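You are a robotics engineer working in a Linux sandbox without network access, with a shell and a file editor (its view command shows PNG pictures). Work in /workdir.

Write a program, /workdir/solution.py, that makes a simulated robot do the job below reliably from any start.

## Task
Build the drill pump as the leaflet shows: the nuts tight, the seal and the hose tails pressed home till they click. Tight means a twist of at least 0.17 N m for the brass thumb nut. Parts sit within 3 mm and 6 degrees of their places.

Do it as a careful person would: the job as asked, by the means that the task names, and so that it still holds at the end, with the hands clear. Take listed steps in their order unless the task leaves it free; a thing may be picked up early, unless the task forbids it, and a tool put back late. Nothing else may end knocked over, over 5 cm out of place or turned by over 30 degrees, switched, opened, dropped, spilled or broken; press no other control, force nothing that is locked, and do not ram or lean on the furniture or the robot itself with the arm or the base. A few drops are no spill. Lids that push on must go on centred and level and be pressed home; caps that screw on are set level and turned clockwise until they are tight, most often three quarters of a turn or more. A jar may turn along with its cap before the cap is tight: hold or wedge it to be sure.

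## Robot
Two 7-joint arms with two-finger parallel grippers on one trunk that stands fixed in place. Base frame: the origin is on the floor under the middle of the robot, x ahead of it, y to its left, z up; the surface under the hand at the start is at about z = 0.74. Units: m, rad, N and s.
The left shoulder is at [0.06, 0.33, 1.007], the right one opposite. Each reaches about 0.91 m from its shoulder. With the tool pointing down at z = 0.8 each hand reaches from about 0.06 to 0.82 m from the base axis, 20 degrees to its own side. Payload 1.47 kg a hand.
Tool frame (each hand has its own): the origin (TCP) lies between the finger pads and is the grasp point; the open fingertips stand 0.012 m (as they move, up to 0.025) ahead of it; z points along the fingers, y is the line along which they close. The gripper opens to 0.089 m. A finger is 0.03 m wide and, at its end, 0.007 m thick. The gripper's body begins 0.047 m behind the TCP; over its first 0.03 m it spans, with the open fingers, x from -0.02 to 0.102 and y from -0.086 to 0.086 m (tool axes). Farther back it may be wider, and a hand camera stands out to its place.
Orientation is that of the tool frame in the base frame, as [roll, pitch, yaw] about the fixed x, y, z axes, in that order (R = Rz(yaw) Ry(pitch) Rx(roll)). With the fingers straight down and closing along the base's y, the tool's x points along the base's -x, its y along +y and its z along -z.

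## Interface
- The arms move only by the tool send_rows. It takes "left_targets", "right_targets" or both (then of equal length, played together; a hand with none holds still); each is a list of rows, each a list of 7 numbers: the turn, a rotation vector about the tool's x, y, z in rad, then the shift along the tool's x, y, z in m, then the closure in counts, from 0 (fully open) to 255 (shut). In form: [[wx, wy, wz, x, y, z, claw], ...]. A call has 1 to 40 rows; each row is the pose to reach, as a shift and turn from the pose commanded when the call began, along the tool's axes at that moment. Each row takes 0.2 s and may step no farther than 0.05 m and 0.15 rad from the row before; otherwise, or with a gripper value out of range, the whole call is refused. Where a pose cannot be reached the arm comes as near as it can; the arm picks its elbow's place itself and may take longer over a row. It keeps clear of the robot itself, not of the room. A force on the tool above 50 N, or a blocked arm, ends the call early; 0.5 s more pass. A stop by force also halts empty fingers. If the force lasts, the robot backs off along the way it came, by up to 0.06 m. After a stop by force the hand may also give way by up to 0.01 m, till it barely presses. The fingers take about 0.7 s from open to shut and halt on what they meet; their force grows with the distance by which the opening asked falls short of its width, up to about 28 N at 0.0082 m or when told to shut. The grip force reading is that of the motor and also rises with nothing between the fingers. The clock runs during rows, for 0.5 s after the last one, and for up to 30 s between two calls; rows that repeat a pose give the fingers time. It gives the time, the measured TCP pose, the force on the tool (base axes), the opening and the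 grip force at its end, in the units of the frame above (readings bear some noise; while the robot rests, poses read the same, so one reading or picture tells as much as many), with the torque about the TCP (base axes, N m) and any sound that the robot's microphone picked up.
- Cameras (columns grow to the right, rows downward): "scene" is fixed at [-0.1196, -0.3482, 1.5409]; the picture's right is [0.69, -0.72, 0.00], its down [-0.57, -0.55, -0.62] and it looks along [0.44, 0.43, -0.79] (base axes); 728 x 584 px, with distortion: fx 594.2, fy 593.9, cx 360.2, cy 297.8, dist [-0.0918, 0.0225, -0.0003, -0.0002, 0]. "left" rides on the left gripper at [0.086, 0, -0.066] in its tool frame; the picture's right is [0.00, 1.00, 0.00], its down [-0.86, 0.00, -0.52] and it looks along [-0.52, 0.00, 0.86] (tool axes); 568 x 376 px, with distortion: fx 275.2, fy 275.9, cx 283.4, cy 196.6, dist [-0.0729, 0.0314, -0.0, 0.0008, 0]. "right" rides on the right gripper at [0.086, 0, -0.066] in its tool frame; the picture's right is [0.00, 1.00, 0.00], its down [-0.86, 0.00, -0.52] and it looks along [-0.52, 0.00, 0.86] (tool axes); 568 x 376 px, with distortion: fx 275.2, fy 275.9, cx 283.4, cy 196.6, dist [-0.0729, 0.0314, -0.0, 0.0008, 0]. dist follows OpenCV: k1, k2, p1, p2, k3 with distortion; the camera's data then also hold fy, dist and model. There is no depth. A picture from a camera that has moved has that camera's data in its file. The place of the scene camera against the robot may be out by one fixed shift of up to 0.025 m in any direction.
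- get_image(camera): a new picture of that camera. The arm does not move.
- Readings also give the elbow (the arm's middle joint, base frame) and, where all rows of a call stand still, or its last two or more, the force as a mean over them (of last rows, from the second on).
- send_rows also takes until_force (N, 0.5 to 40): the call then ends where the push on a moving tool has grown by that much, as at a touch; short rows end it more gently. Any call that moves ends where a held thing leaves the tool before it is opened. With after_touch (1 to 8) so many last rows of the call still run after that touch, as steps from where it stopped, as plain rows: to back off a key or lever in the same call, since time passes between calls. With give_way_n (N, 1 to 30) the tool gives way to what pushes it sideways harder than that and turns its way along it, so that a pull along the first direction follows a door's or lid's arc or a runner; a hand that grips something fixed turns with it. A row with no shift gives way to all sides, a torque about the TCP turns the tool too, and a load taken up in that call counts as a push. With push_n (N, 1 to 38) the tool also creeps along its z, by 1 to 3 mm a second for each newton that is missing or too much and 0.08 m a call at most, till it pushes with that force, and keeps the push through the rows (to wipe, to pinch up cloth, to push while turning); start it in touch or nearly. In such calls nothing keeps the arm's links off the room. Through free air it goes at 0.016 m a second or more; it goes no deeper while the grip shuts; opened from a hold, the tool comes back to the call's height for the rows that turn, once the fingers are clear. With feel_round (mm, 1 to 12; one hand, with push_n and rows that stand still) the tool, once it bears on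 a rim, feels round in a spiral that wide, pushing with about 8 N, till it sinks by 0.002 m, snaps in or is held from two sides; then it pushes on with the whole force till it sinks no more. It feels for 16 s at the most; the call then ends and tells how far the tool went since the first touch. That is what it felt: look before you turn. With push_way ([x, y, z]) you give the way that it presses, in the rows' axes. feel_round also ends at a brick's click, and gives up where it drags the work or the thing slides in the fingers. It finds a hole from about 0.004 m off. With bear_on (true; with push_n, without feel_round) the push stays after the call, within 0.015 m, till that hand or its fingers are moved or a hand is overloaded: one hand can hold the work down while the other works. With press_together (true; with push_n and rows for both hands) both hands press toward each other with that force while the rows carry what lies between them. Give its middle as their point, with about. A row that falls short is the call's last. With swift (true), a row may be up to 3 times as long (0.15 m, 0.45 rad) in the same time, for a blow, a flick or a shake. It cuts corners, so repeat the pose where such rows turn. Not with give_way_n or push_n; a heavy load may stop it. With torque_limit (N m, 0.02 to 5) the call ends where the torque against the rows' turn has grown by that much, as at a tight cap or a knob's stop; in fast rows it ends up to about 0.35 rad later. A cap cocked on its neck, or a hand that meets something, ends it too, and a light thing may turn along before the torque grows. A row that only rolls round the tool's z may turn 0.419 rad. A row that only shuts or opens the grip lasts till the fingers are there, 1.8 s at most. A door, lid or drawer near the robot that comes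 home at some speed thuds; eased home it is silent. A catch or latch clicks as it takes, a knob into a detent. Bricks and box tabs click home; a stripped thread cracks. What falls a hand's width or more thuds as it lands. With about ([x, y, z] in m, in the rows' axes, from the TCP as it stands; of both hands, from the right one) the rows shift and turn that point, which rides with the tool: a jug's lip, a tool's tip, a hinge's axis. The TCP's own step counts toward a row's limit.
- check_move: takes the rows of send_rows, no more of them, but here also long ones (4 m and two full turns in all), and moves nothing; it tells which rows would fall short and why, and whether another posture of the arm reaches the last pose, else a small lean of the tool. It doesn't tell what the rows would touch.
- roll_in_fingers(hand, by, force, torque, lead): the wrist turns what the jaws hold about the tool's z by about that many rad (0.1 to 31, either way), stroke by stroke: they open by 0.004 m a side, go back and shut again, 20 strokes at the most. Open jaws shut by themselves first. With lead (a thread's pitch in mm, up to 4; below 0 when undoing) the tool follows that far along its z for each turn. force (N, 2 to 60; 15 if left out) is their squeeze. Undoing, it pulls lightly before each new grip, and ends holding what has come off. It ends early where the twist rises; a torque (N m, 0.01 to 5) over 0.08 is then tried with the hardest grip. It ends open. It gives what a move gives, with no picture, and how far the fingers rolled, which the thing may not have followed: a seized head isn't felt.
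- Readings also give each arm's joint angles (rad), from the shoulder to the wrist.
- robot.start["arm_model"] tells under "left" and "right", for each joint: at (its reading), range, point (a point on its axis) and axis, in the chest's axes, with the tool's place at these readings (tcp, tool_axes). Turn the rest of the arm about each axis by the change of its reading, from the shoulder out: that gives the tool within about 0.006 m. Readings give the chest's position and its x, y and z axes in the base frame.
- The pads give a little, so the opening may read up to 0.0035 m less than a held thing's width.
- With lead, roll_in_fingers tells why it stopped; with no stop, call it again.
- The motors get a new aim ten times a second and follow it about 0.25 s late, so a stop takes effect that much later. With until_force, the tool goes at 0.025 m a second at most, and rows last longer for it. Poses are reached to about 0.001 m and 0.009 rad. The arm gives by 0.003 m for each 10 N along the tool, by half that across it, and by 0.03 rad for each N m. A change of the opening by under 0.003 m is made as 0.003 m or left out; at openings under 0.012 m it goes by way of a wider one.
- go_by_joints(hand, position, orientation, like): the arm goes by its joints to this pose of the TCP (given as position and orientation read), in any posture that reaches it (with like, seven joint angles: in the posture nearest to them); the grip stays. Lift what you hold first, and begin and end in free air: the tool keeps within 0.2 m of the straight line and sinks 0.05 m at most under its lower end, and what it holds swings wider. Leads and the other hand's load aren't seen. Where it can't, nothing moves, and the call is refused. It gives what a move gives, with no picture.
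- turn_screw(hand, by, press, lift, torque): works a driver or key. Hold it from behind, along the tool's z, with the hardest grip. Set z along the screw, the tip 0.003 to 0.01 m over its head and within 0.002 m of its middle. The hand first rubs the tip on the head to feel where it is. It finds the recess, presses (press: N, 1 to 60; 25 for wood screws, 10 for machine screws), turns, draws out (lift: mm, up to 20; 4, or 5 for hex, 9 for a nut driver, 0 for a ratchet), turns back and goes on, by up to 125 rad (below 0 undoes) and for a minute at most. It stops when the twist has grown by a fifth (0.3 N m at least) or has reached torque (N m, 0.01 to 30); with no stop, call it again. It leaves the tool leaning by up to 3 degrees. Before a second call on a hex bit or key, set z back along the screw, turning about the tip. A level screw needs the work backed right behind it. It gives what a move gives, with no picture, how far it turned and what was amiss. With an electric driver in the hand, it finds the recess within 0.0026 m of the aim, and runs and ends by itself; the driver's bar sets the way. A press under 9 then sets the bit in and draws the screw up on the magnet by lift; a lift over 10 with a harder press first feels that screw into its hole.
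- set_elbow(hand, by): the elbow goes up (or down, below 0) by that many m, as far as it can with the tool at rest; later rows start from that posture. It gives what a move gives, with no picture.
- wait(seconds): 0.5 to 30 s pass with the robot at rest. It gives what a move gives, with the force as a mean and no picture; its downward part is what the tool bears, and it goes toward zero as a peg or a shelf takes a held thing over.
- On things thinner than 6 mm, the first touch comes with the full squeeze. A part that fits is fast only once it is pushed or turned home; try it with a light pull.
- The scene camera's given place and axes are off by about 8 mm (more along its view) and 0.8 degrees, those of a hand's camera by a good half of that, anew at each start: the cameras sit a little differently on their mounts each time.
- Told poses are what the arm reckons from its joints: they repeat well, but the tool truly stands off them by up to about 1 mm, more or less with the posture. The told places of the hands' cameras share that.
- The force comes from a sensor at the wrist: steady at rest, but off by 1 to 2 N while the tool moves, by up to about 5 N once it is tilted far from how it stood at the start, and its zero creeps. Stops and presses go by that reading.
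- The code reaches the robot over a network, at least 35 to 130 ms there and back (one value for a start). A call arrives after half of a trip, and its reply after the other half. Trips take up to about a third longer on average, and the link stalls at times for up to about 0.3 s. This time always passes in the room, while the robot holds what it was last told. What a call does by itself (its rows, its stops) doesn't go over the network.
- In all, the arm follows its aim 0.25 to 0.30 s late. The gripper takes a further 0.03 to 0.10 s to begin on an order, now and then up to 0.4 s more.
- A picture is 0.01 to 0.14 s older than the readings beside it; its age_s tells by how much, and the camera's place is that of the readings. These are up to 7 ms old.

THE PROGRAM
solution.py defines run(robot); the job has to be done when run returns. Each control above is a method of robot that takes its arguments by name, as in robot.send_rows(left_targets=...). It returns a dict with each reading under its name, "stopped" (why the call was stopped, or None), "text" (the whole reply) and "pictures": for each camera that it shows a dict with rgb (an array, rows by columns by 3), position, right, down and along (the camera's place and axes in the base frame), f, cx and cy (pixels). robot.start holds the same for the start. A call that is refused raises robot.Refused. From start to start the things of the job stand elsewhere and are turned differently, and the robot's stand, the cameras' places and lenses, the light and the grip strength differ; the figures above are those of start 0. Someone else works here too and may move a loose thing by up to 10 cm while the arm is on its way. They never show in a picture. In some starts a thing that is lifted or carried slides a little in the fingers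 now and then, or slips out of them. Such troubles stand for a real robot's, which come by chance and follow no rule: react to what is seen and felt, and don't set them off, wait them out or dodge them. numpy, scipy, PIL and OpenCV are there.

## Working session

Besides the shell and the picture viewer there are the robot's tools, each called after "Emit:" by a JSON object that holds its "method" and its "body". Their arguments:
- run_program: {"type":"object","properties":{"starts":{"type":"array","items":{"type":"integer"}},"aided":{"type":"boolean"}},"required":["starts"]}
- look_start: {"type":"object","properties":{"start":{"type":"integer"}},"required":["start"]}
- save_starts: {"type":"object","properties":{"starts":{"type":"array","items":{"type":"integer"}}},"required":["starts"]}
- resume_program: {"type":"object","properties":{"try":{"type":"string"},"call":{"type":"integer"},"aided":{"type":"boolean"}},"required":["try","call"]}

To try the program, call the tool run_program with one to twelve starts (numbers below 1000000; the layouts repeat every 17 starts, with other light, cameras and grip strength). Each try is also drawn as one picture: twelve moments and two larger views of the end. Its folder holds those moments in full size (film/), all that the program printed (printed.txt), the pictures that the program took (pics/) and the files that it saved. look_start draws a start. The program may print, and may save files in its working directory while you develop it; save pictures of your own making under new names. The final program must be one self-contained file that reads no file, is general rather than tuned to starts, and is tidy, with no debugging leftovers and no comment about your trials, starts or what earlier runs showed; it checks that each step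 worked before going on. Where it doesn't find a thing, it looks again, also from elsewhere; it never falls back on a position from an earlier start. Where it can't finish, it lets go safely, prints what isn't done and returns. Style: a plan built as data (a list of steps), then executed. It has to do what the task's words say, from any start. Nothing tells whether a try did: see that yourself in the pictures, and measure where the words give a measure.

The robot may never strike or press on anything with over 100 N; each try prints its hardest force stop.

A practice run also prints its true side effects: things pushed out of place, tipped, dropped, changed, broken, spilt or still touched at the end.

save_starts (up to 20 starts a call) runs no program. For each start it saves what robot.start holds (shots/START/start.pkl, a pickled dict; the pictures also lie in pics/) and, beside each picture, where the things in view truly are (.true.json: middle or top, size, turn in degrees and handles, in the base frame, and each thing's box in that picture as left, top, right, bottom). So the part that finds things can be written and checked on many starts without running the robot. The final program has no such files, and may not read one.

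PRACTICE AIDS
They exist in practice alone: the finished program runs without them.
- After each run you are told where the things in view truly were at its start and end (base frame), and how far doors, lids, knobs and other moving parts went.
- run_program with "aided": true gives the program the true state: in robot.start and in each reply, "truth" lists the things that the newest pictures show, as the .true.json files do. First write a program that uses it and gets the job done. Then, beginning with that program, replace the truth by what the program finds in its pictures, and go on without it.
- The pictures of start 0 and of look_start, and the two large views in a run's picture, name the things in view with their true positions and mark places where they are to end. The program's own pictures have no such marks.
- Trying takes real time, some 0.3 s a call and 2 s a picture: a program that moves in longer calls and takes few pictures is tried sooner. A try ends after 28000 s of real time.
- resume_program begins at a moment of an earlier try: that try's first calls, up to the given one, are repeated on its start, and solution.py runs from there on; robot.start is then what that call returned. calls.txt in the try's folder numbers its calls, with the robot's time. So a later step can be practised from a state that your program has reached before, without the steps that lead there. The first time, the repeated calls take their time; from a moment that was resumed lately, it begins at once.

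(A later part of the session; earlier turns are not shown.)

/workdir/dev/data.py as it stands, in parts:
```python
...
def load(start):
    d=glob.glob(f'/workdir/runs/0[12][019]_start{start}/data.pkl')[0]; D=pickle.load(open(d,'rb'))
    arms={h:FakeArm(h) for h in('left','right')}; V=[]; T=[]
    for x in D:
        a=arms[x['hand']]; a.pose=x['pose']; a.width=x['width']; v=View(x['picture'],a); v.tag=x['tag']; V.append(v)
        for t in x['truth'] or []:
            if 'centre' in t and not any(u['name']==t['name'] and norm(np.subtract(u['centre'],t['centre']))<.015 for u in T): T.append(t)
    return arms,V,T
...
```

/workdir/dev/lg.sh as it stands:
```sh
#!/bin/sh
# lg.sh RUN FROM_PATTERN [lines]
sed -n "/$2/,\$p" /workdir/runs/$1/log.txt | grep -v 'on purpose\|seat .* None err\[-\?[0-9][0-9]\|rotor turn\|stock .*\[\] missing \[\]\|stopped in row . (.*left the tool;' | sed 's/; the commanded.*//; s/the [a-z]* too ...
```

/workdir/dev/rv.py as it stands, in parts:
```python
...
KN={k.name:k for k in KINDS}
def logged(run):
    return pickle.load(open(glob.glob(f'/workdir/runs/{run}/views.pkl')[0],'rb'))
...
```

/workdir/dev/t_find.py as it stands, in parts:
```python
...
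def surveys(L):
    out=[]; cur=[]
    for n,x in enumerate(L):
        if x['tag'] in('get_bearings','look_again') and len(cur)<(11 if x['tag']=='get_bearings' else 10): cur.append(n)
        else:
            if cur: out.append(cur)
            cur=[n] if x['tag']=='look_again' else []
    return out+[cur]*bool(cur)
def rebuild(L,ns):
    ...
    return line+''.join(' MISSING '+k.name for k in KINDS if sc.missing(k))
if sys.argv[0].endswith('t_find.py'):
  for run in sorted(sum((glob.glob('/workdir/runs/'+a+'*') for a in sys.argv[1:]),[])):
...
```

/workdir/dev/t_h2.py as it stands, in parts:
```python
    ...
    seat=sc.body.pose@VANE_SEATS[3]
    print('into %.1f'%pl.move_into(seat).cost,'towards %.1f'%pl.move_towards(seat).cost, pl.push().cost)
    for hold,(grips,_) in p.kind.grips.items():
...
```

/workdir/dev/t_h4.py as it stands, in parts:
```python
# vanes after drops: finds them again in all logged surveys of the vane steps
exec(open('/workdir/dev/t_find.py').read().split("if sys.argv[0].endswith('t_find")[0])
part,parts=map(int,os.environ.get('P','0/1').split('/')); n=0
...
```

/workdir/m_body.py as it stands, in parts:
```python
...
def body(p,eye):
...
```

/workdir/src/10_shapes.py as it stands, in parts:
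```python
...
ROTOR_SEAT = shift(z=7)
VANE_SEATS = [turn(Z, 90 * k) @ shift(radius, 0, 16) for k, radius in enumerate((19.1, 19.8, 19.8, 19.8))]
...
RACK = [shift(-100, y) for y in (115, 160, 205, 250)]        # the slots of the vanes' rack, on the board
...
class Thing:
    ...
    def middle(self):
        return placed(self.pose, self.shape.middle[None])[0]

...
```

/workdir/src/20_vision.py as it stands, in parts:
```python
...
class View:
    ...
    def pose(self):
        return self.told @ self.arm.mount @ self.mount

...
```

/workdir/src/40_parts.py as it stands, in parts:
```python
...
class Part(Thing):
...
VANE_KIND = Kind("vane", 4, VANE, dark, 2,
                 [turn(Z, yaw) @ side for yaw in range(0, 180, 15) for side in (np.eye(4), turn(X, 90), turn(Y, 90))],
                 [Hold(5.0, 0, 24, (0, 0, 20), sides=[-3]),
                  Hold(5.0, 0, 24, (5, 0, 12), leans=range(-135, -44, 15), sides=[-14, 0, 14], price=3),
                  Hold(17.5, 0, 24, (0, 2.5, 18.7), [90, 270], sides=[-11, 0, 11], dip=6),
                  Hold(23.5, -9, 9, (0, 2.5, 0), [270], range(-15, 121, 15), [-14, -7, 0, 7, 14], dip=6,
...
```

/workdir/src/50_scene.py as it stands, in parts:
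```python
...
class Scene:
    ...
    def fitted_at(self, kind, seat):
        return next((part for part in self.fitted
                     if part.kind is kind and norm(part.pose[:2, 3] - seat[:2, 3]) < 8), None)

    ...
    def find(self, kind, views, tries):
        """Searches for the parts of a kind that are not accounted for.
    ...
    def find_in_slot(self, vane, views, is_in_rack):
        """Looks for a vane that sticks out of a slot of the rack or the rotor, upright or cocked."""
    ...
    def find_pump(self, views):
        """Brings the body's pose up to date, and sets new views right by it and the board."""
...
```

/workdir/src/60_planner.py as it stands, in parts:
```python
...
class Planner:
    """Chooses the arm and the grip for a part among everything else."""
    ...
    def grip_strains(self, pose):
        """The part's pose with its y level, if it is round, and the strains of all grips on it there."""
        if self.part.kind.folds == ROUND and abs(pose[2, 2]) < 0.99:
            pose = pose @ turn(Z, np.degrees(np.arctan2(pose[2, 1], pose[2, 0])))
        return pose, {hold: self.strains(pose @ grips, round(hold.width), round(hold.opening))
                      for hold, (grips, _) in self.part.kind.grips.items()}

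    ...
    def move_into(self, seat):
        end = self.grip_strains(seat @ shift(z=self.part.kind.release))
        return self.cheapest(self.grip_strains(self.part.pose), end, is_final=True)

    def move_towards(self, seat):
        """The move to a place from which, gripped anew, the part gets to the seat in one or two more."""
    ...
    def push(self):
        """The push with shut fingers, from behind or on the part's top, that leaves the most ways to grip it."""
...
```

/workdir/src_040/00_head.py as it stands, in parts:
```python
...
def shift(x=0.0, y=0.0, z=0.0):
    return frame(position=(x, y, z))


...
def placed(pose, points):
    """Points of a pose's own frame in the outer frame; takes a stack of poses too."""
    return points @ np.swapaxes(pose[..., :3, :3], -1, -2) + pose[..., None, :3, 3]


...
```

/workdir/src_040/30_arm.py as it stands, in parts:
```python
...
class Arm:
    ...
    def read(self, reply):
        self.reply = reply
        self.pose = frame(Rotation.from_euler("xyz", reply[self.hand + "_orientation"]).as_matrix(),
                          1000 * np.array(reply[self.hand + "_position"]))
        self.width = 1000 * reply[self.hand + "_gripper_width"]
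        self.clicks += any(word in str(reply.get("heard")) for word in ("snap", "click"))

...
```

Emit:
{"method": "run_program", "body": {"starts": [129,130,131,132,133,134,135,136,137,138], "aided": true}}

```text
start 129: the program ran to its end; ended at 1085 s after 459 calls; force stops 0; side effects: none; picture: runs/043_start129/film.png
truly, at the start (base frame, m): pump rotor middle [0.315, -0.066, 0.791], turned -96.0 degrees; pump vane middle [0.34, 0.22, 0.764], turned 0.0 degrees; pump vane middle [0.34, 0.175, 0.764], turned 0.0 degrees; pump vane middle [0.34, 0.13, 0.764], turned 0.0 degrees; pump vane middle [0.34, 0.085, 0.764], turned 0.0 degrees; pump gasket middle [0.527, -0.235, 0.763], turned -90.0 degrees; pump cover middle [0.598, 0.203, 0.763], turned 12.0 degrees; brass thumb nut middle [0.597, 0.051, 0.761], turned -153.0 degrees; brass thumb nut middle [0.259, -0.259, 0.751], turned 89.0 degrees; brass thumb nut middle [0.351, -0.222, 0.761], turned -118.0 degrees; shaft seal middle [0.276, 0.065, 0.758], turned -177.0 degrees; hose tail middle [0.341, 0.011, 0.764], turned -9.0 degrees; hose tail middle [0.6, -0.106, 0.764], turned -111.0 degrees; pump body middle [0.476, -0.03, 0.784], turned -90.0 degrees; earplug box middle [0.425, -0.415, 0.791], turned -98.0 degrees; blue work t-shirt middle [0.499, 0.407, 0.79], its own corners (two of the hem, then the upper outer ends) [[0.456, 0.308, 0.746], [0.474, 0.34, 0.745], [0.539, 0.31, 0.774], [0.524, 0.31, 0.748]], the middle of its top edge [0.52, 0.466, 0.822], 12% lying open
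truly, at the end (base frame, m): pump rotor middle [0.474, -0.021, 0.798], turned -88.0 degrees; pump vane middle [0.473, -0.003, 0.78], turned 92.0 degrees; pump vane middle [0.474, -0.043, 0.78], turned -88.0 degrees; pump vane middle [0.454, -0.022, 0.78], turned -178.0 degrees; pump vane middle [0.494, -0.021, 0.78], turned 2.0 degrees; pump gasket middle [0.527, -0.235, 0.763], turned -90.0 degrees; pump cover middle [0.598, 0.203, 0.763], turned 12.0 degrees; brass thumb nut middle [0.597, 0.051, 0.761], turned -153.0 degrees; brass thumb nut middle [0.259, -0.259, 0.751], turned 89.0 degrees; brass thumb nut middle [0.351, -0.222, 0.761], turned -118.0 degrees; shaft seal middle [0.276, 0.065, 0.758], turned -177.0 degrees; hose tail middle [0.339, 0.017, 0.765], turned 81.0 degrees; hose tail middle [0.595, -0.101, 0.765], turned 159.0 degrees
slide vane 1 into its slot: dropped on purpose
slide vane 2 into its slot: the vane is hemmed in
slide vane 2 into its slot: the vane is hemmed in
slide vane 2 into its slot: dropped on purpose
slide vane 3 into its slot: dropped on purpose
slide vane 4 into its slot: dropped on purpose
slide vane 4 into its slot: the vane is hemmed in
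The pump is built.
real 1496

start 130: the program ran to its end; ended at 1417 s after 652 calls; force stops 0; side effects: none; picture: runs/043_start130/film.png
truly, at the start (base frame, m): pump rotor middle [0.525, 0.17, 0.796], turned -90.0 degrees; pump vane middle [0.44, 0.27, 0.764], turned 0.0 degrees; pump vane middle [0.44, 0.225, 0.764], turned 0.0 degrees; pump vane middle [0.44, 0.18, 0.764], turned 0.0 degrees; pump vane middle [0.44, 0.135, 0.764], turned 0.0 degrees; pump gasket middle [0.627, -0.185, 0.763], turned -90.0 degrees; pump cover middle [0.665, 0.229, 0.763], turned 158.0 degrees; brass thumb nut middle [0.413, -0.025, 0.761], turned -21.0 degrees; brass thumb nut middle [0.521, -0.241, 0.761], turned 175.0 degrees; brass thumb nut middle [0.449, -0.198, 0.761], turned 37.0 degrees; shaft seal middle [0.367, 0.223, 0.755], turned -121.0 degrees; hose tail middle [0.432, 0.044, 0.764], turned 98.0 degrees; hose tail middle [0.349, -0.186, 0.752], turned 177.0 degrees; earplug box middle [0.525, -0.365, 0.791], turned -98.0 degrees; pump parts board middle [0.54, 0.02, 0.753], turned -90.0 degrees; pump body middle [0.576, 0.02, 0.784], turned -90.0 degrees
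truly, at the end (base frame, m): pump rotor middle [0.575, 0.02, 0.798], turned 180.0 degrees; pump vane middle [0.574, 0.04, 0.78], turned 90.0 degrees; pump vane middle [0.595, 0.021, 0.78], turned 0.0 degrees; pump vane middle [0.554, 0.02, 0.78], turned 180.0 degrees; pump vane middle [0.574, 0.0, 0.78], turned 89.0 degrees; pump gasket middle [0.627, -0.185, 0.763], turned -90.0 degrees; pump cover middle [0.665, 0.229, 0.763], turned 158.0 degrees; brass thumb nut middle [0.413, -0.025, 0.761], turned -21.0 degrees; brass thumb nut middle [0.521, -0.241, 0.761], turned 175.0 degrees; brass thumb nut middle [0.449, -0.198, 0.761], turned 37.0 degrees; shaft seal middle [0.367, 0.223, 0.754], turned -121.0 degrees; hose tail middle [0.438, 0.042, 0.765], turned 9.0 degrees; hose tail middle [0.349, -0.186, 0.752], turned 177.0 degrees
slide vane 1 into its slot: the right arm did not get through: stopped in row 6 (right hand): the held thing left the tool; the commanded pose is now the measured one
slide vane 1 into its slot: dropped on purpose
slide vane 1 into its slot: the right arm did not get through: stopped in row 6 (right hand): the held thing left the tool; the commanded pose is now the measured one
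slide vane 2 into its slot: dropped on purpose
slide vane 3 into its slot: the vane is hemmed in
slide vane 3 into its slot: the fingers did not get the vane
slide vane 3 into its slot: dropped on purpose
slide vane 4 into its slot: dropped on purpose
slide vane 4 into its slot: the right arm did not get through: stopped in row 5 (right hand): the held thing left the tool; the commanded pose is now the measured one
The pump is built.
real 1848

start 131: the program ran to its end; ended at 648 s after 335 calls; force stops 0; side effects: none; picture: runs/043_start131/film.png
truly, at the start (base frame, m): pump rotor middle [0.471, 0.209, 0.791], turned 71.0 degrees; pump vane middle [0.39, 0.22, 0.764], turned 0.0 degrees; pump vane middle [0.39, 0.175, 0.764], turned 0.0 degrees; pump vane middle [0.39, 0.13, 0.764], turned 0.0 degrees; pump vane middle [0.39, 0.085, 0.764], turned 0.0 degrees; pump gasket middle [0.577, -0.235, 0.763], turned -90.0 degrees; pump cover middle [0.654, 0.187, 0.764], turned 110.0 degrees; brass thumb nut middle [0.362, -0.085, 0.761], turned -45.0 degrees; brass thumb nut middle [0.328, -0.194, 0.761], turned -122.0 degrees; brass thumb nut middle [0.387, -0.147, 0.761], turned 178.0 degrees; shaft seal middle [0.411, 0.043, 0.758], turned -5.0 degrees; hose tail middle [0.395, -0.23, 0.764], turned -154.0 degrees; hose tail middle [0.308, -0.298, 0.754], turned -149.0 degrees; blue work t-shirt middle [0.549, 0.406, 0.79], its own corners (two of the hem, then the upper outer ends) [[0.506, 0.308, 0.746], [0.525, 0.34, 0.745], [0.589, 0.31, 0.774], [0.574, 0.31, 0.748]], the middle of its top edge [0.57, 0.465, 0.822], 12% lying open; grey laundry tub middle [0.555, 0.41, 0.782], turned -90.0 degrees; pump body middle [0.526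, -0.03, 0.784], turned -90.0 degrees
truly, at the end (base frame, m): pump rotor middle [0.525, -0.03, 0.798], turned 2.0 degrees; pump vane middle [0.503, -0.03, 0.78], turned -179.0 degrees; pump vane middle [0.525, -0.049, 0.78], turned 92.0 degrees; pump vane middle [0.543, -0.029, 0.78], turned 3.0 degrees; pump vane middle [0.524, -0.01, 0.78], turned 92.0 degrees; pump gasket middle [0.577, -0.235, 0.763], turned -90.0 degrees; pump cover middle [0.654, 0.187, 0.764], turned 110.0 degrees; brass thumb nut middle [0.362, -0.085, 0.761], turned -45.0 degrees; brass thumb nut middle [0.328, -0.194, 0.761], turned -122.0 degrees; brass thumb nut middle [0.387, -0.147, 0.761], turned 178.0 degrees; shaft seal middle [0.411, 0.043, 0.758], turned -5.0 degrees; hose tail middle [0.395, -0.23, 0.764], turned -154.0 degrees; hose tail middle [0.307, -0.298, 0.754], turned -149.0 degrees
slide vane 1 into its slot: dropped on purpose
slide vane 2 into its slot: dropped on purpose
slide vane 3 into its slot: dropped on purpose
slide vane 4 into its slot: dropped on purpose
The pump is built.
real 925

start 132: the program ran to its end; ended at 763 s after 380 calls; force stops 0; side effects: none; picture: runs/043_start132/film.png
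truly, at the start (base frame, m): pump rotor middle [0.544, 0.237, 0.791], turned 136.0 degrees; pump vane middle [0.39, 0.32, 0.764], turned 0.0 degrees; pump vane middle [0.39, 0.275, 0.764], turned 0.0 degrees; pump vane middle [0.39, 0.23, 0.764], turned 0.0 degrees; pump vane middle [0.39, 0.185, 0.764], turned 0.0 degrees; pump gasket middle [0.577, -0.135, 0.763], turned -90.0 degrees; pump cover middle [0.658, 0.179, 0.763], turned 171.0 degrees; brass thumb nut middle [0.365, 0.121, 0.761], turned 143.0 degrees; brass thumb nut middle [0.396, -0.063, 0.761], turned 5.0 degrees; brass thumb nut middle [0.416, 0.035, 0.761], turned -60.0 degrees; shaft seal middle [0.328, 0.272, 0.758], turned 93.0 degrees; hose tail middle [0.358, 0.073, 0.764], turned 43.0 degrees; hose tail middle [0.491, -0.13, 0.764], turned 53.0 degrees; pump body middle [0.526, 0.07, 0.784], turned -90.0 degrees; pump parts board middle [0.49, 0.07, 0.753], turned -90.0 degrees; earplug box middle [0.475, -0.315, 0.791], turned -98.0 degrees
truly, at the end (base frame, m): pump rotor middle [0.525, 0.07, 0.798], turned -178.0 degrees; pump vane middle [0.504, 0.07, 0.78], turned 180.0 degrees; pump vane middle [0.525, 0.092, 0.78], turned 93.0 degrees; pump vane middle [0.544, 0.07, 0.78], turned 4.0 degrees; pump vane middle [0.526, 0.051, 0.78], turned -88.0 degrees; pump gasket middle [0.577, -0.135, 0.763], turned -90.0 degrees; pump cover middle [0.658, 0.179, 0.763], turned 171.0 degrees; brass thumb nut middle [0.365, 0.121, 0.761], turned 143.0 degrees; brass thumb nut middle [0.396, -0.063, 0.761], turned 5.0 degrees; brass thumb nut middle [0.416, 0.035, 0.761], turned -60.0 degrees; shaft seal middle [0.328, 0.272, 0.758], turned 93.0 degrees; hose tail middle [0.362, 0.069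, 0.765], turned -28.0 degrees; hose tail middle [0.497, -0.133, 0.765], turned -13.0 degrees
slide vane 1 into its slot: dropped on purpose
slide vane 2 into its slot: dropped on purpose
slide vane 3 into its slot: dropped on purpose
slide vane 4 into its slot: the right arm did not get through: stopped in row 6 (right hand): the held thing left the tool; the commanded pose is now the measured one
slide vane 4 into its slot: dropped on purpose
The pump is built.
real 1064

start 133: the program ran to its end; ended at 1121 s after 501 calls; force stops 0; side effects: none; picture: runs/043_start133/film.png
truly, at the start (base frame, m): pump rotor middle [0.425, 0.22, 0.796], turned -90.0 degrees; pump vane middle [0.34, 0.32, 0.764], turned 0.0 degrees; pump vane middle [0.34, 0.275, 0.764], turned 0.0 degrees; pump vane middle [0.34, 0.23, 0.764], turned 0.0 degrees; pump vane middle [0.34, 0.185, 0.764], turned 0.0 degrees; pump gasket middle [0.527, -0.135, 0.763], turned -90.0 degrees; pump cover middle [0.572, 0.32, 0.763], turned -169.0 degrees; brass thumb nut middle [0.279, -0.029, 0.761], turned 3.0 degrees; brass thumb nut middle [0.289, 0.067, 0.761], turned -161.0 degrees; brass thumb nut middle [0.352, 0.04, 0.761], turned 118.0 degrees; shaft seal middle [0.28, 0.232, 0.758], turned -165.0 degrees; hose tail middle [0.313, -0.174, 0.764], turned 146.0 degrees; hose tail middle [0.579, 0.073, 0.764], turned 113.0 degrees; blue work t-shirt middle [0.499, 0.506, 0.79], its own corners (two of the hem, then the upper outer ends) [[0.456, 0.408, 0.746], [0.475, 0.44, 0.745], [0.539, 0.41, 0.774], [0.524, 0.41, 0.748]], the middle of its top edge [0.52, 0.565, 0.822], 12% lying open; grey laundry tub middle [0.505, 0.51, 0.782], turned -90.0 degrees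; pump body middle [0.476, 0.07, 0.784], turned -90.0 degrees
truly, at the end (base frame, m): pump rotor middle [0.475, 0.07, 0.798], turned -90.0 degrees; pump vane middle [0.475, 0.049, 0.78], turned -90.0 degrees; pump vane middle [0.455, 0.07, 0.78], turned -180.0 degrees; pump vane middle [0.474, 0.09, 0.78], turned 91.0 degrees; pump vane middle [0.495, 0.07, 0.78], turned 1.0 degrees; pump gasket middle [0.527, -0.135, 0.763], turned -90.0 degrees; pump cover middle [0.572, 0.32, 0.763], turned -169.0 degrees; brass thumb nut middle [0.279, -0.029, 0.761], turned 3.0 degrees; brass thumb nut middle [0.289, 0.067, 0.761], turned -161.0 degrees; brass thumb nut middle [0.352, 0.04, 0.761], turned 118.0 degrees; shaft seal middle [0.28, 0.232, 0.758], turned -165.0 degrees; hose tail middle [0.312, -0.181, 0.765], turned -124.0 degrees; hose tail middle [0.575, 0.068, 0.765], turned -157.0 degrees
slide vane 1 into its slot: dropped on purpose
slide vane 2 into its slot: dropped on purpose
slide vane 3 into its slot: dropped on purpose
slide vane 3 into its slot: the left arm did not get through: stopped in row 1 (left hand): the held thing left the tool; the commanded pose is now the measured one
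slide vane 4 into its slot: the vane is hemmed in
slide vane 4 into its slot: dropped on purpose
The pump is built.
real 1507

start 134: the program ran to its end; ended at 1182 s after 523 calls; force stops 0; side effects: none; picture: runs/043_start134/film.png
truly, at the start (base frame, m): pump rotor middle [0.581, -0.131, 0.782], turned 13.0 degrees; pump vane middle [0.29, 0.22, 0.764], turned 0.0 degrees; pump vane middle [0.29, 0.175, 0.764], turned 0.0 degrees; pump vane middle [0.29, 0.13, 0.764], turned 0.0 degrees; pump vane middle [0.29, 0.085, 0.764], turned 0.0 degrees; pump gasket middle [0.477, -0.235, 0.763], turned -90.0 degrees; pump cover middle [0.506, 0.145, 0.763], turned 76.0 degrees; brass thumb nut middle [0.255, -0.051, 0.761], turned 151.0 degrees; brass thumb nut middle [0.53, 0.006, 0.761], turned 7.0 degrees; brass thumb nut middle [0.228, -0.18, 0.761], turned -63.0 degrees; shaft seal middle [0.387, 0.245, 0.758], turned 100.0 degrees; hose tail middle [0.528, -0.043, 0.764], turned 35.0 degrees; hose tail middle [0.316, -0.029, 0.764], turned 65.0 degrees; pump body middle [0.426, -0.03, 0.784], turned -90.0 degrees; earplug box middle [0.375, -0.415, 0.791], turned -98.0 degrees; chalk reel middle [0.495, -0.416, 0.794], turned -78.0 degrees
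truly, at the end (base frame, m): pump rotor middle [0.42, -0.017, 0.798], turned 179.0 degrees; pump vane middle [0.421, 0.002, 0.78], turned 89.0 degrees; pump vane middle [0.401, -0.016, 0.78], turned 178.0 degrees; pump vane middle [0.44, -0.017, 0.78], turned -2.0 degrees; pump vane middle [0.419, -0.038, 0.78], turned -92.0 degrees; pump gasket middle [0.477, -0.235, 0.763], turned -90.0 degrees; pump cover middle [0.506, 0.145, 0.763], turned 76.0 degrees; brass thumb nut middle [0.255, -0.051, 0.761], turned 151.0 degrees; brass thumb nut middle [0.53, 0.006, 0.761], turned 7.0 degrees; brass thumb nut middle [0.228, -0.18, 0.761], turned -63.0 degrees; shaft seal middle [0.387, 0.245, 0.758], turned 100.0 degrees; hose tail middle [0.529, -0.05, 0.765], turned -48.0 degrees; hose tail middle [0.311, -0.024, 0.765], turned 106.0 degrees
slide vane 1 into its slot: dropped on purpose
slide vane 2 into its slot: dropped on purpose
slide vane 2 into its slot: the left arm did not get through: stopped in row 10 (left hand): the held thing left the tool; the commanded pose is now the measured one
slide vane 3 into its slot: dropped on purpose
slide vane 4 into its slot: the vane is hemmed in
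slide vane 4 into its slot: the vane is hemmed in
slide vane 4 into its slot: the vane is hemmed in
slide vane 4 into its slot: dropped on purpose
slide vane 4 into its slot: the vane is hemmed in
The pump is built.
real 1631

start 135: the program ran to its end; ended at 601 s after 302 calls; force stops 0; side effects: none; picture: runs/043_start135/film.png
truly, at the start (base frame, m): pump rotor middle [0.431, 0.023, 0.791], turned -152.0 degrees; pump vane middle [0.44, 0.22, 0.764], turned 0.0 degrees; pump vane middle [0.44, 0.175, 0.764], turned 0.0 degrees; pump vane middle [0.44, 0.13, 0.764], turned 0.0 degrees; pump vane middle [0.44, 0.085, 0.764], turned 0.0 degrees; pump gasket middle [0.627, -0.235, 0.763], turned -90.0 degrees; pump cover middle [0.656, 0.178, 0.763], turned -136.0 degrees; brass thumb nut middle [0.694, -0.08, 0.761], turned -40.0 degrees; brass thumb nut middle [0.444, -0.053, 0.761], turned 85.0 degrees; brass thumb nut middle [0.381, -0.048, 0.761], turned 14.0 degrees; shaft seal middle [0.684, 0.062, 0.758], turned 117.0 degrees; hose tail middle [0.481, -0.16, 0.764], turned 47.0 degrees; hose tail middle [0.68, 0.001, 0.764], turned -28.0 degrees; blue work t-shirt middle [0.599, 0.407, 0.79], its own corners (two of the hem, then the upper outer ends) [[0.556, 0.308, 0.746], [0.574, 0.34, 0.745], [0.639, 0.31, 0.774], [0.624, 0.31, 0.748]], the middle of its top edge [0.62, 0.466, 0.822], 12% lying open; grey laundry tub middle [0.605, 0.41, 0.782], turned -90.0 degrees; pump body middle [0.576, -0.03, 0.784], turned -90.0 degrees
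truly, at the end (base frame, m): pump rotor middle [0.575, -0.03, 0.798], turned 90.0 degrees; pump vane middle [0.556, -0.03, 0.78], turned -180.0 degrees; pump vane middle [0.594, -0.03, 0.78], turned 0.0 degrees; pump vane middle [0.575, -0.009, 0.78], turned 89.0 degrees; pump vane middle [0.575, -0.05, 0.78], turned 89.0 degrees; pump gasket middle [0.627, -0.235, 0.763], turned -90.0 degrees; pump cover middle [0.656, 0.178, 0.763], turned -136.0 degrees; brass thumb nut middle [0.694, -0.08, 0.761], turned -40.0 degrees; brass thumb nut middle [0.444, -0.053, 0.761], turned 85.0 degrees; brass thumb nut middle [0.381, -0.048, 0.761], turned 14.0 degrees; shaft seal middle [0.684, 0.062, 0.758], turned 117.0 degrees; hose tail middle [0.475, -0.157, 0.765], turned 137.0 degrees; hose tail middle [0.681, 0.007, 0.765], turned 62.0 degrees
slide vane 1 into its slot: dropped on purpose
slide vane 2 into its slot: dropped on purpose
slide vane 3 into its slot: dropped on purpose
slide vane 4 into its slot: dropped on purpose
The pump is built.
real 763

start 136: the program ran to its end; ended at 691 s after 349 calls; force stops 0; side effects: none; picture: runs/043_start136/film.png
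truly, at the start (base frame, m): pump rotor middle [0.277, -0.025, 0.791], turned 117.0 degrees; pump vane middle [0.29, 0.27, 0.764], turned 0.0 degrees; pump vane middle [0.29, 0.225, 0.764], turned 0.0 degrees; pump vane middle [0.29, 0.18, 0.764], turned 0.0 degrees; pump vane middle [0.29, 0.135, 0.764], turned 0.0 degrees; pump gasket middle [0.477, -0.185, 0.763], turned -90.0 degrees; pump cover middle [0.541, 0.209, 0.763], turned 65.0 degrees; brass thumb nut middle [0.54, -0.031, 0.761], turned 85.0 degrees; brass thumb nut middle [0.581, 0.014, 0.751], turned 97.0 degrees; brass thumb nut middle [0.209, -0.246, 0.751], turned 98.0 degrees; shaft seal middle [0.554, 0.09, 0.758], turned 69.0 degrees; hose tail middle [0.541, -0.075, 0.764], turned 17.0 degrees; hose tail middle [0.298, -0.172, 0.764], turned -110.0 degrees; earplug box middle [0.375, -0.365, 0.791], turned -98.0 degrees; chalk reel middle [0.495, -0.366, 0.794], turned -78.0 degrees; pump body middle [0.426, 0.02, 0.784], turned -90.0 degrees
truly, at the end (base frame, m): pump rotor middle [0.425, 0.02, 0.798], turned 89.0 degrees; pump vane middle [0.426, -0.003, 0.78], turned 89.0 degrees; pump vane middle [0.445, 0.02, 0.78], turned 179.0 degrees; pump vane middle [0.404, 0.02, 0.78], turned 179.0 degrees; pump gasket middle [0.477, -0.185, 0.763], turned -90.0 degrees; pump cover middle [0.541, 0.209, 0.763], turned 65.0 degrees; brass thumb nut middle [0.54, -0.031, 0.761], turned 85.0 degrees; brass thumb nut middle [0.581, 0.014, 0.751], turned 97.0 degrees; brass thumb nut middle [0.209, -0.246, 0.751], turned 98.0 degrees; shaft seal middle [0.554, 0.09, 0.758], turned 69.0 degrees; hose tail middle [0.537, -0.07, 0.765], turned 106.0 degrees; hose tail middle [0.293, -0.168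, 0.765], turned 160.0 degrees
slide vane 1 into its slot: dropped on purpose
slide vane 2 into its slot: dropped on purpose
slide vane 3 into its slot: dropped on purpose
slide vane 4 into its slot: dropped on purpose
The pump is built.
real 928

start 137: the program ran to its end; ended at 693 s after 360 calls; force stops 0; side effects: none; picture: runs/043_start137/film.png
truly, at the start (base frame, m): pump rotor middle [0.302, 0.107, 0.779], turned 17.0 degrees; pump vane middle [0.39, 0.32, 0.764], turned 0.0 degrees; pump vane middle [0.39, 0.275, 0.764], turned 0.0 degrees; pump vane middle [0.39, 0.23, 0.764], turned 0.0 degrees; pump vane middle [0.39, 0.185, 0.764], turned 0.0 degrees; pump gasket middle [0.577, -0.135, 0.763], turned -90.0 degrees; pump cover middle [0.625, 0.253, 0.763], turned -88.0 degrees; brass thumb nut middle [0.406, -0.169, 0.761], turned -110.0 degrees; brass thumb nut middle [0.67, -0.054, 0.751], turned 92.0 degrees; brass thumb nut middle [0.31, -0.157, 0.751], turned 87.0 degrees; shaft seal middle [0.664, 0.147, 0.754], turned -168.0 degrees; hose tail middle [0.334, -0.13, 0.764], turned -76.0 degrees; hose tail middle [0.304, -0.085, 0.752], turned -144.0 degrees; earplug box middle [0.475, -0.315, 0.791], turned -98.0 degrees; chalk reel middle [0.595, -0.316, 0.794], turned -78.0 degrees; pump body middle [0.526, 0.07, 0.784], turned -90.0 degrees
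truly, at the end (base frame, m): pump rotor middle [0.525, 0.07, 0.798], turned 178.0 degrees; pump vane middle [0.505, 0.071, 0.78], turned 178.0 degrees; pump vane middle [0.526, 0.09, 0.78], turned -92.0 degrees; pump vane middle [0.524, 0.05, 0.78], turned 87.0 degrees; pump vane middle [0.544, 0.07, 0.78], turned -2.0 degrees; pump gasket middle [0.577, -0.135, 0.763], turned -90.0 degrees; pump cover middle [0.625, 0.253, 0.763], turned -88.0 degrees; brass thumb nut middle [0.406, -0.169, 0.761], turned -110.0 degrees; brass thumb nut middle [0.67, -0.054, 0.751], turned 92.0 degrees; brass thumb nut middle [0.31, -0.157, 0.751], turned 87.0 degrees; shaft seal middle [0.664, 0.147, 0.754], turned -168.0 degrees; hose tail middle [0.334, -0.13, 0.764], turned -76.0 degrees; hose tail middle [0.304, -0.085, 0.752], turned -144.0 degrees
slide vane 1 into its slot: dropped on purpose
slide vane 2 into its slot: dropped on purpose
slide vane 3 into its slot: dropped on purpose
slide vane 4 into its slot: dropped on purpose
The pump is built.
real 938

start 138: the program ran to its end; ended at 867 s after 415 calls; force stops 0; side effects: none; picture: runs/043_start138/film.png
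truly, at the start (base frame, m): pump rotor middle [0.439, 0.344, 0.791], turned 119.0 degrees; pump vane middle [0.29, 0.32, 0.764], turned 0.0 degrees; pump vane middle [0.29, 0.275, 0.764], turned 0.0 degrees; pump vane middle [0.29, 0.23, 0.764], turned 0.0 degrees; pump vane middle [0.29, 0.185, 0.764], turned 0.0 degrees; pump gasket middle [0.477, -0.135, 0.763], turned -90.0 degrees; pump cover middle [0.507, 0.232, 0.763], turned -94.0 degrees; brass thumb nut middle [0.208, -0.137, 0.751], turned -91.0 degrees; brass thumb nut middle [0.252, 0.135, 0.761], turned -30.0 degrees; brass thumb nut middle [0.247, 0.01, 0.761], turned -37.0 degrees; shaft seal middle [0.338, 0.334, 0.758], turned -77.0 degrees; hose tail middle [0.321, -0.192, 0.764], turned 75.0 degrees; hose tail middle [0.408, -0.055, 0.764], turned -99.0 degrees; pump body middle [0.426, 0.07, 0.784], turned -90.0 degrees; pump parts board middle [0.39, 0.07, 0.753], turned -90.0 degrees; blue work t-shirt middle [0.449, 0.507, 0.79], its own corners (two of the hem, then the upper outer ends) [[0.406, 0.408, 0.746], [0.424, 0.44, 0.745], [0.489, 0.41, 0.774], [0.474, 0.41, 0.748]], the middle of its top edge [0.47, 0.566, 0.822], 12% lying open
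truly, at the end (base frame, m): pump rotor middle [0.425, 0.07, 0.798], turned 91.0 degrees; pump vane middle [0.406, 0.07, 0.78], turned -179.0 degrees; pump vane middle [0.425, 0.091, 0.78], turned 88.0 degrees; pump vane middle [0.425, 0.051, 0.78], turned 91.0 degrees; pump gasket middle [0.477, -0.135, 0.763], turned -90.0 degrees; pump cover middle [0.507, 0.232, 0.763], turned -94.0 degrees; brass thumb nut middle [0.208, -0.137, 0.751], turned -91.0 degrees; brass thumb nut middle [0.253, 0.048, 0.761], turned -33.0 degrees; brass thumb nut middle [0.247, 0.01, 0.761], turned -37.0 degrees; shaft seal middle [0.338, 0.334, 0.758], turned -77.0 degrees; hose tail middle [0.326, -0.196, 0.765], turned -15.0 degrees; hose tail middle [0.414, -0.054, 0.765], turned -9.0 degrees
slide vane 1 into its slot: dropped on purpose
slide vane 2 into its slot: dropped on purpose
slide vane 3 into its slot: dropped on purpose
slide vane 4 into its slot: dropped on purpose
The pump is built.
real 1112
```

```bash
cd /workdir && python - <<'E'
import pickle
for s in (136,138):
    L=pickle.load(open(f'/workdir/runs/043_start{s}/views.pkl','rb'))
    print(s,[(t['centre']) for t in L[-1]['truth'] if 'vane' in t['name']])
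E
sh dev/lg.sh 043_start134 'slide vane 4' 30; sh dev/lg.sh 043_start129 'slide vane 2' 14; cp -r src src_043; cat src/00_head.py
```

```text
136 [[0.426, -0.003, 0.78], [0.445, 0.02, 0.78], [0.404, 0.02, 0.78], [0.425, 0.04, 0.78]]
138 [[0.406, 0.07, 0.78], [0.445, 0.07, 0.78], [0.425, 0.091, 0.78], [0.425, 0.051, 0.78]]
== slide vane 4 into its slot (t655, real 1003, v74)
TROUBLE in choose_move the vane is hemmed in w12.7
TROUBLE in choose_move the vane is hemmed in w88.8
TROUBLE in choose_move the vane is hemmed in w88.8
pick vane right cost25.8 final=False part [333, -157, 755] tilt90.0 yaw169.2 tooltilt 0>0
v104 side vane True m0.74 moved[0, -0, -0][0, -0, 0] err[0, 0, 1]
v105 close vane True m0.59 moved[-0, 0, -0][0, 0, -0] err[0, 1, 1]
t904 r until3 at [336, -138, 777] w25.6 FORCE
DROPPED at [394, -148, 817] tilt89.9 yaw172.8
let go at [394, -148, 817] tilt89.9 yaw172.8 w0.0
TROUBLE in choose_move the vane is hemmed in w88.8
pick vane right cost25.7 final=False part [401, -124, 755] tilt90.0 yaw-20.9 tooltilt 0>0
v126 side vane True m0.67 moved[0, 0, 0][-0, 0, 2] err[1, 0, 1]
v127 close vane True m0.62 moved[-0, -0, 0][0, 0, -1] err[1, 0, 1]
t1071 r until3 at [395, -142, 777] w25.2 FORCE
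v128 grip m0.20  err[1, -1, 0]
t1088 r until3 at [515, -110, 778] w17.5 FORCE
let go at [515, -129, 755] tilt90.3 yaw-180.0 w17.5
pick vane right cost18.5 final=False part [515, -129, 755] tilt90.3 yaw-180.0 tooltilt 60>30
v129 side vane True m0.73 moved[0, 0, -0][0, -0, -0] err[1, -0, 1]
v130 close vane True m0.63 moved[-1, 0, -0][0, -0, 2] err[-0, -0, 1]
t1120 r until3 at [516, -139, 777] w25.6 FORCE
v131 grip m0.15  err[-0, 0, 0]
t1130 r until3 at [516, -96, 787] w17.5 FORCE
let go at [516, -119, 776] tilt179.8 yaw-180.0 w17.5
pick vane right cost7.3 final=True part [516, -119, 776] tilt179.8 yaw-180.0 tooltilt 0>0
v132 side vane True m0.74 moved[1, 0, -23][0, 180, 0] err[1, 0, 0] tilt0/180
pick vane right cost7.3 final=True part [517, -118, 752] tilt0.0 yaw-0.3 tooltilt 0>0
v133 close vane True m0.63 moved[0, -0, -0][-0, -0, 1] err[1, -0, 0] tilt0/180
v134 grip m0.01  err[1, -0, 0] tilt0/179
== slide vane 2 into its slot (t214, real 295, v28)
TROUBLE in choose_move the vane is hemmed in w12.8
PUSH right cost-5.8 [440, 38, 805] by [-24, 20, 0] top=True
t316 r until4 at [439, 38, 806] w0.0 FORCE
TROUBLE in choose_move the vane is hemmed in w0.0
pick vane left cost7.5 final=True part [339, 130, 752] tilt0.0 yaw0.2 tooltilt 0>0
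v48 close vane True m0.41 moved[0, 0, 0][0, -0, -0] err[-0, 0, -0]
DROPPED at [443, 22, 831] tilt0.1 yaw70.1
let go at [443, 22, 831] tilt0.1 yaw70.1 w0.0
pick vane right cost8.1 final=True part [339, 220, 752] tilt0.0 yaw0.2 tooltilt 0>0
v59 close vane True m0.46 moved[0, -0, -0][-0, -0, -0] err[0, 0, -0]
v60 grip m0.02  err[0, -0, -0]
let go at [474, -10, 779] tilt0.2 yaw91.6 w4.8
== slide vane 3 into its slot (t497, real 703, v62)
"""Builds the drill pump: rotor, vanes, gasket, cover, nuts, seal, hose tails.

Lengths are in mm, poses are 4 x 4 matrices in the base frame.  Things are found
by fitting the outlines of their models to the pictures of the hand cameras.
"""
from collections import namedtuple
from contextlib import suppress
from functools import cached_property, lru_cache
from itertools import islice, product
from operator import attrgetter

import cv2
import numpy as np
from numpy.linalg import inv, norm
from scipy import ndimage
from scipy.spatial.transform import Rotation

X, Y, Z = np.eye(3)


class Trouble(Exception):
    """Something did not work, but may at another try."""


class NoWay(Trouble):
    """An arm cannot get to a pose."""


# ---------------------------------------------------------------- poses

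def frame(rotation=np.eye(3), position=(0, 0, 0)):
    pose = np.eye(4)
    pose[:3, :3], pose[:3, 3] = rotation, position
    return pose


def shift(x=0.0, y=0.0, z=0.0):
    return frame(position=(x, y, z))


def rotation_by(vector):
    return Rotation.from_rotvec(vector).as_matrix()


def rotation_vector(matrix):
    return Rotation.from_matrix(matrix[..., :3, :3]).as_rotvec()


def turn(axis, degrees):
    return frame(rotation_by(axis * np.radians(degrees)))


def about(point, motion):
    """A motion about the origin, made about a point instead."""
    return shift(*point) @ motion @ shift(*-np.array(point))


def squared_up(matrix):
    """The rotation nearest to a matrix of rounded readings."""
    return Rotation.from_matrix(np.array(matrix)).as_matrix()


def placed(pose, points):
    """Points of a pose's own frame in the outer frame; takes a stack of poses too."""
    return points @ np.swapaxes(pose[..., :3, :3], -1, -2) + pose[..., None, :3, 3]


def unit(vectors):
    return vectors / (norm(vectors, axis=-1, keepdims=True) + 1e-12)


def polar(radius, degrees):
    return radius * np.cos(np.radians(degrees)), radius * np.sin(np.radians(degrees))


def angle_between(a, b):
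    return np.degrees(np.arccos(np.clip(np.sum(a * b, axis=-1), -1, 1)))


def swing(a, b):
    """The shortest rotation vector that takes direction a to direction b."""
    return unit(np.cross(a, b)) * np.radians(angle_between(a, b))


def pointing(yaw, lean=0.0):
    """The tool pointing down, its camera towards the robot at yaw 0 and lowered by a lean above 0."""
    return turn(Z, yaw) @ turn(Y, 180 - lean)
```

```bash
cd /workdir && cat > dev/t_h5.py <<'E'
exec(open('/workdir/dev/t_find.py').read().split("if sys.argv[0].endswith('t_find")[0])
L=logged(sys.argv[1])
for n0 in sys.argv[2:]:
    ns=next(ns for ns in surveys(L) if ns[0]<=int(n0)<=ns[-1]); sc,V,T=rebuild(L,ns)
    for a in sc.arms: a.side=1 if a.hand=='left' else -1
    sc.loose=[Part(KN[k],p) for k,p in L[min(ns[-1]+1,len(L)-1)]['loose'] if k!='vane']
    sc.find_pump(V)
    for slot in sc.board.pose @ RACK: sc.find_in_slot(Part(VANE_KIND, slot), V, is_in_rack=True)
    for seat in sc.fitted[0].pose @ inv(ROTOR_SEAT) @ VANE_SEATS:
        if not sc.fitted_at(VANE_KIND, seat): sc.find_in_slot(Part(VANE_KIND, shift(z=15) @ seat), V, is_in_rack=False)
    sc.find(VANE_KIND,V,12)
    print(ns[0],[(np.round(1000*np.array(t['centre'])).tolist(),t['tilt']) for t in T if 'vane' in t['name']])
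    for p in [p for p in sc.loose if p.kind is VANE_KIND]:
        pl=Planner(sc,p,sc.arms[0],[]); pose,st=pl.grip_strains(p.pose); seat=sc.body.pose@VANE_SEATS[len(sc.fitted)-1]
        print('  ',np.round(p.middle),np.round(placed(inv(sc.body.pose),p.middle[None])[0]),np.round(p.pose[2,:3],2),'m%.2f'%p.merit,[(h.width,[int(np.isfinite(s).sum()) for s in d.values()]) for h,d in st.items()],'into %.1f'%pl.move_into(seat).cost,'towards %.1f'%pl.move_towards(seat).cost, 'push %.1f'%pl.push().cost)
E
export OMP_NUM_THREADS=1; python dev/t_h5.py 043_start134 66 76 86 > /tmp/a.txt & python dev/t_h5.py 043_start134 108 > /tmp/b.txt; python dev/t_h5.py 043_start129 20 30 >> /tmp/b.txt; wait; cat /tmp/a.txt /tmp/b.txt
```

```text
61 [([418.0, -6.0, 780.0], 0), ([291.0, -130.0, 764.0], 0), ([439.0, -23.0, 780.0], 0), ([335.0, -146.0, 754.0], 90)]
   [ 292. -130.  764.] [-123. -112.   11.] [0. 0. 1.] m0.77 [(5.0, [33, 12]), (5.0, [4, 0]), (17.5, [244, 276]), (23.5, [0, 0])] into 7.3 towards 10.3 push -12.1
   [ 336. -146.  754.] [ -79. -126.    0.] [-0.18  0.97 -0.17] m0.67 [(5.0, [0, 0]), (5.0, [0, 0]), (17.5, [0, 0]), (23.5, [0, 0])] into inf towards inf push inf
74 [([420.0, -6.0, 780.0], 0), ([400.0, -24.0, 780.0], 0), ([439.0, -24.0, 780.0], 0), ([335.0, -146.0, 754.0], 90)]
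   [ 336. -146.  753.] [ -79. -126.    1.] [-0.08  0.97 -0.23] m0.62 [(5.0, [0, 0]), (5.0, [0, 0]), (17.5, [0, 0]), (23.5, [0, 0])] into inf towards inf push inf
84 [([420.0, -6.0, 780.0], 0), ([400.0, -24.0, 780.0], 0), ([439.0, -24.0, 780.0], 0), ([335.0, -146.0, 754.0], 90)]
   [ 336. -145.  753.] [ -79. -126.    0.] [0.24 0.96 0.12] m0.58 [(5.0, [0, 0]), (5.0, [0, 0]), (17.5, [0, 0]), (23.5, [0, 0])] into inf towards inf push inf
106 [([420.0, -6.0, 780.0], 0), ([400.0, -24.0, 780.0], 0), ([439.0, -24.0, 780.0], 0), ([396.0, -136.0, 754.0], 90)]
   [ 397. -135.  753.] [ -18. -113.    0.] [-0.25 -0.97  0.  ] m0.62 [(5.0, [0, 0]), (5.0, [0, 0]), (17.5, [0, 0]), (23.5, [0, 0])] into inf towards inf push inf
15 [([340.0, 220.0, 764.0], 0), ([447.0, 32.0, 770.0], 0), ([340.0, 130.0, 764.0], 0), ([340.0, 85.0, 764.0], 0)]
   [340.  86. 764.] [-134.  115.   11.] [0. 0. 1.] m0.61 [(5.0, [12, 12]), (5.0, [0, 4]), (17.5, [131, 126]), (23.5, [0, 0])] into 7.4 towards 11.3 push inf
   [340. 131. 764.] [-134.  160.   11.] [0. 0. 1.] m0.59 [(5.0, [9, 12]), (5.0, [0, 4]), (17.5, [127, 115]), (23.5, [0, 0])] into 7.5 towards 11.3 push inf
   [340. 221. 764.] [-134.  250.   11.] [0. 0. 1.] m0.62 [(5.0, [5, 12]), (5.0, [0, 2]), (17.5, [92, 86]), (23.5, [0, 0])] into 8.9 towards 12.0 push inf
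   [447.  32. 770.] [-28.  62.  17.] [0. 0. 1.] m0.55 [(5.0, [0, 0]), (5.0, [0, 0]), (17.5, [0, 0]), (23.5, [0, 0])] into inf towards inf push 0.3
28 [([340.0, 220.0, 764.0], 0), ([447.0, 32.0, 770.0], 0), ([340.0, 130.0, 764.0], 0), ([495.0, -29.0, 780.0], 0)]
   [340. 131. 764.] [-135.  160.   11.] [0. 0. 1.] m0.61 [(5.0, [9, 12]), (5.0, [0, 4]), (17.5, [127, 115]), (23.5, [0, 0])] into 7.5 towards 11.2 push inf
   [339. 221. 764.] [-135.  250.   11.] [0. 0. 1.] m0.56 [(5.0, [5, 12]), (5.0, [0, 2]), (17.5, [91, 85]), (23.5, [0, 0])] into 8.9 towards 11.9 push inf
   [447.  32. 770.] [-28.  62.  17.] [0. 0. 1.] m0.59 [(5.0, [0, 0]), (5.0, [0, 0]), (17.5, [0, 0]), (23.5, [0, 0])] into inf towards inf push -5.7
```

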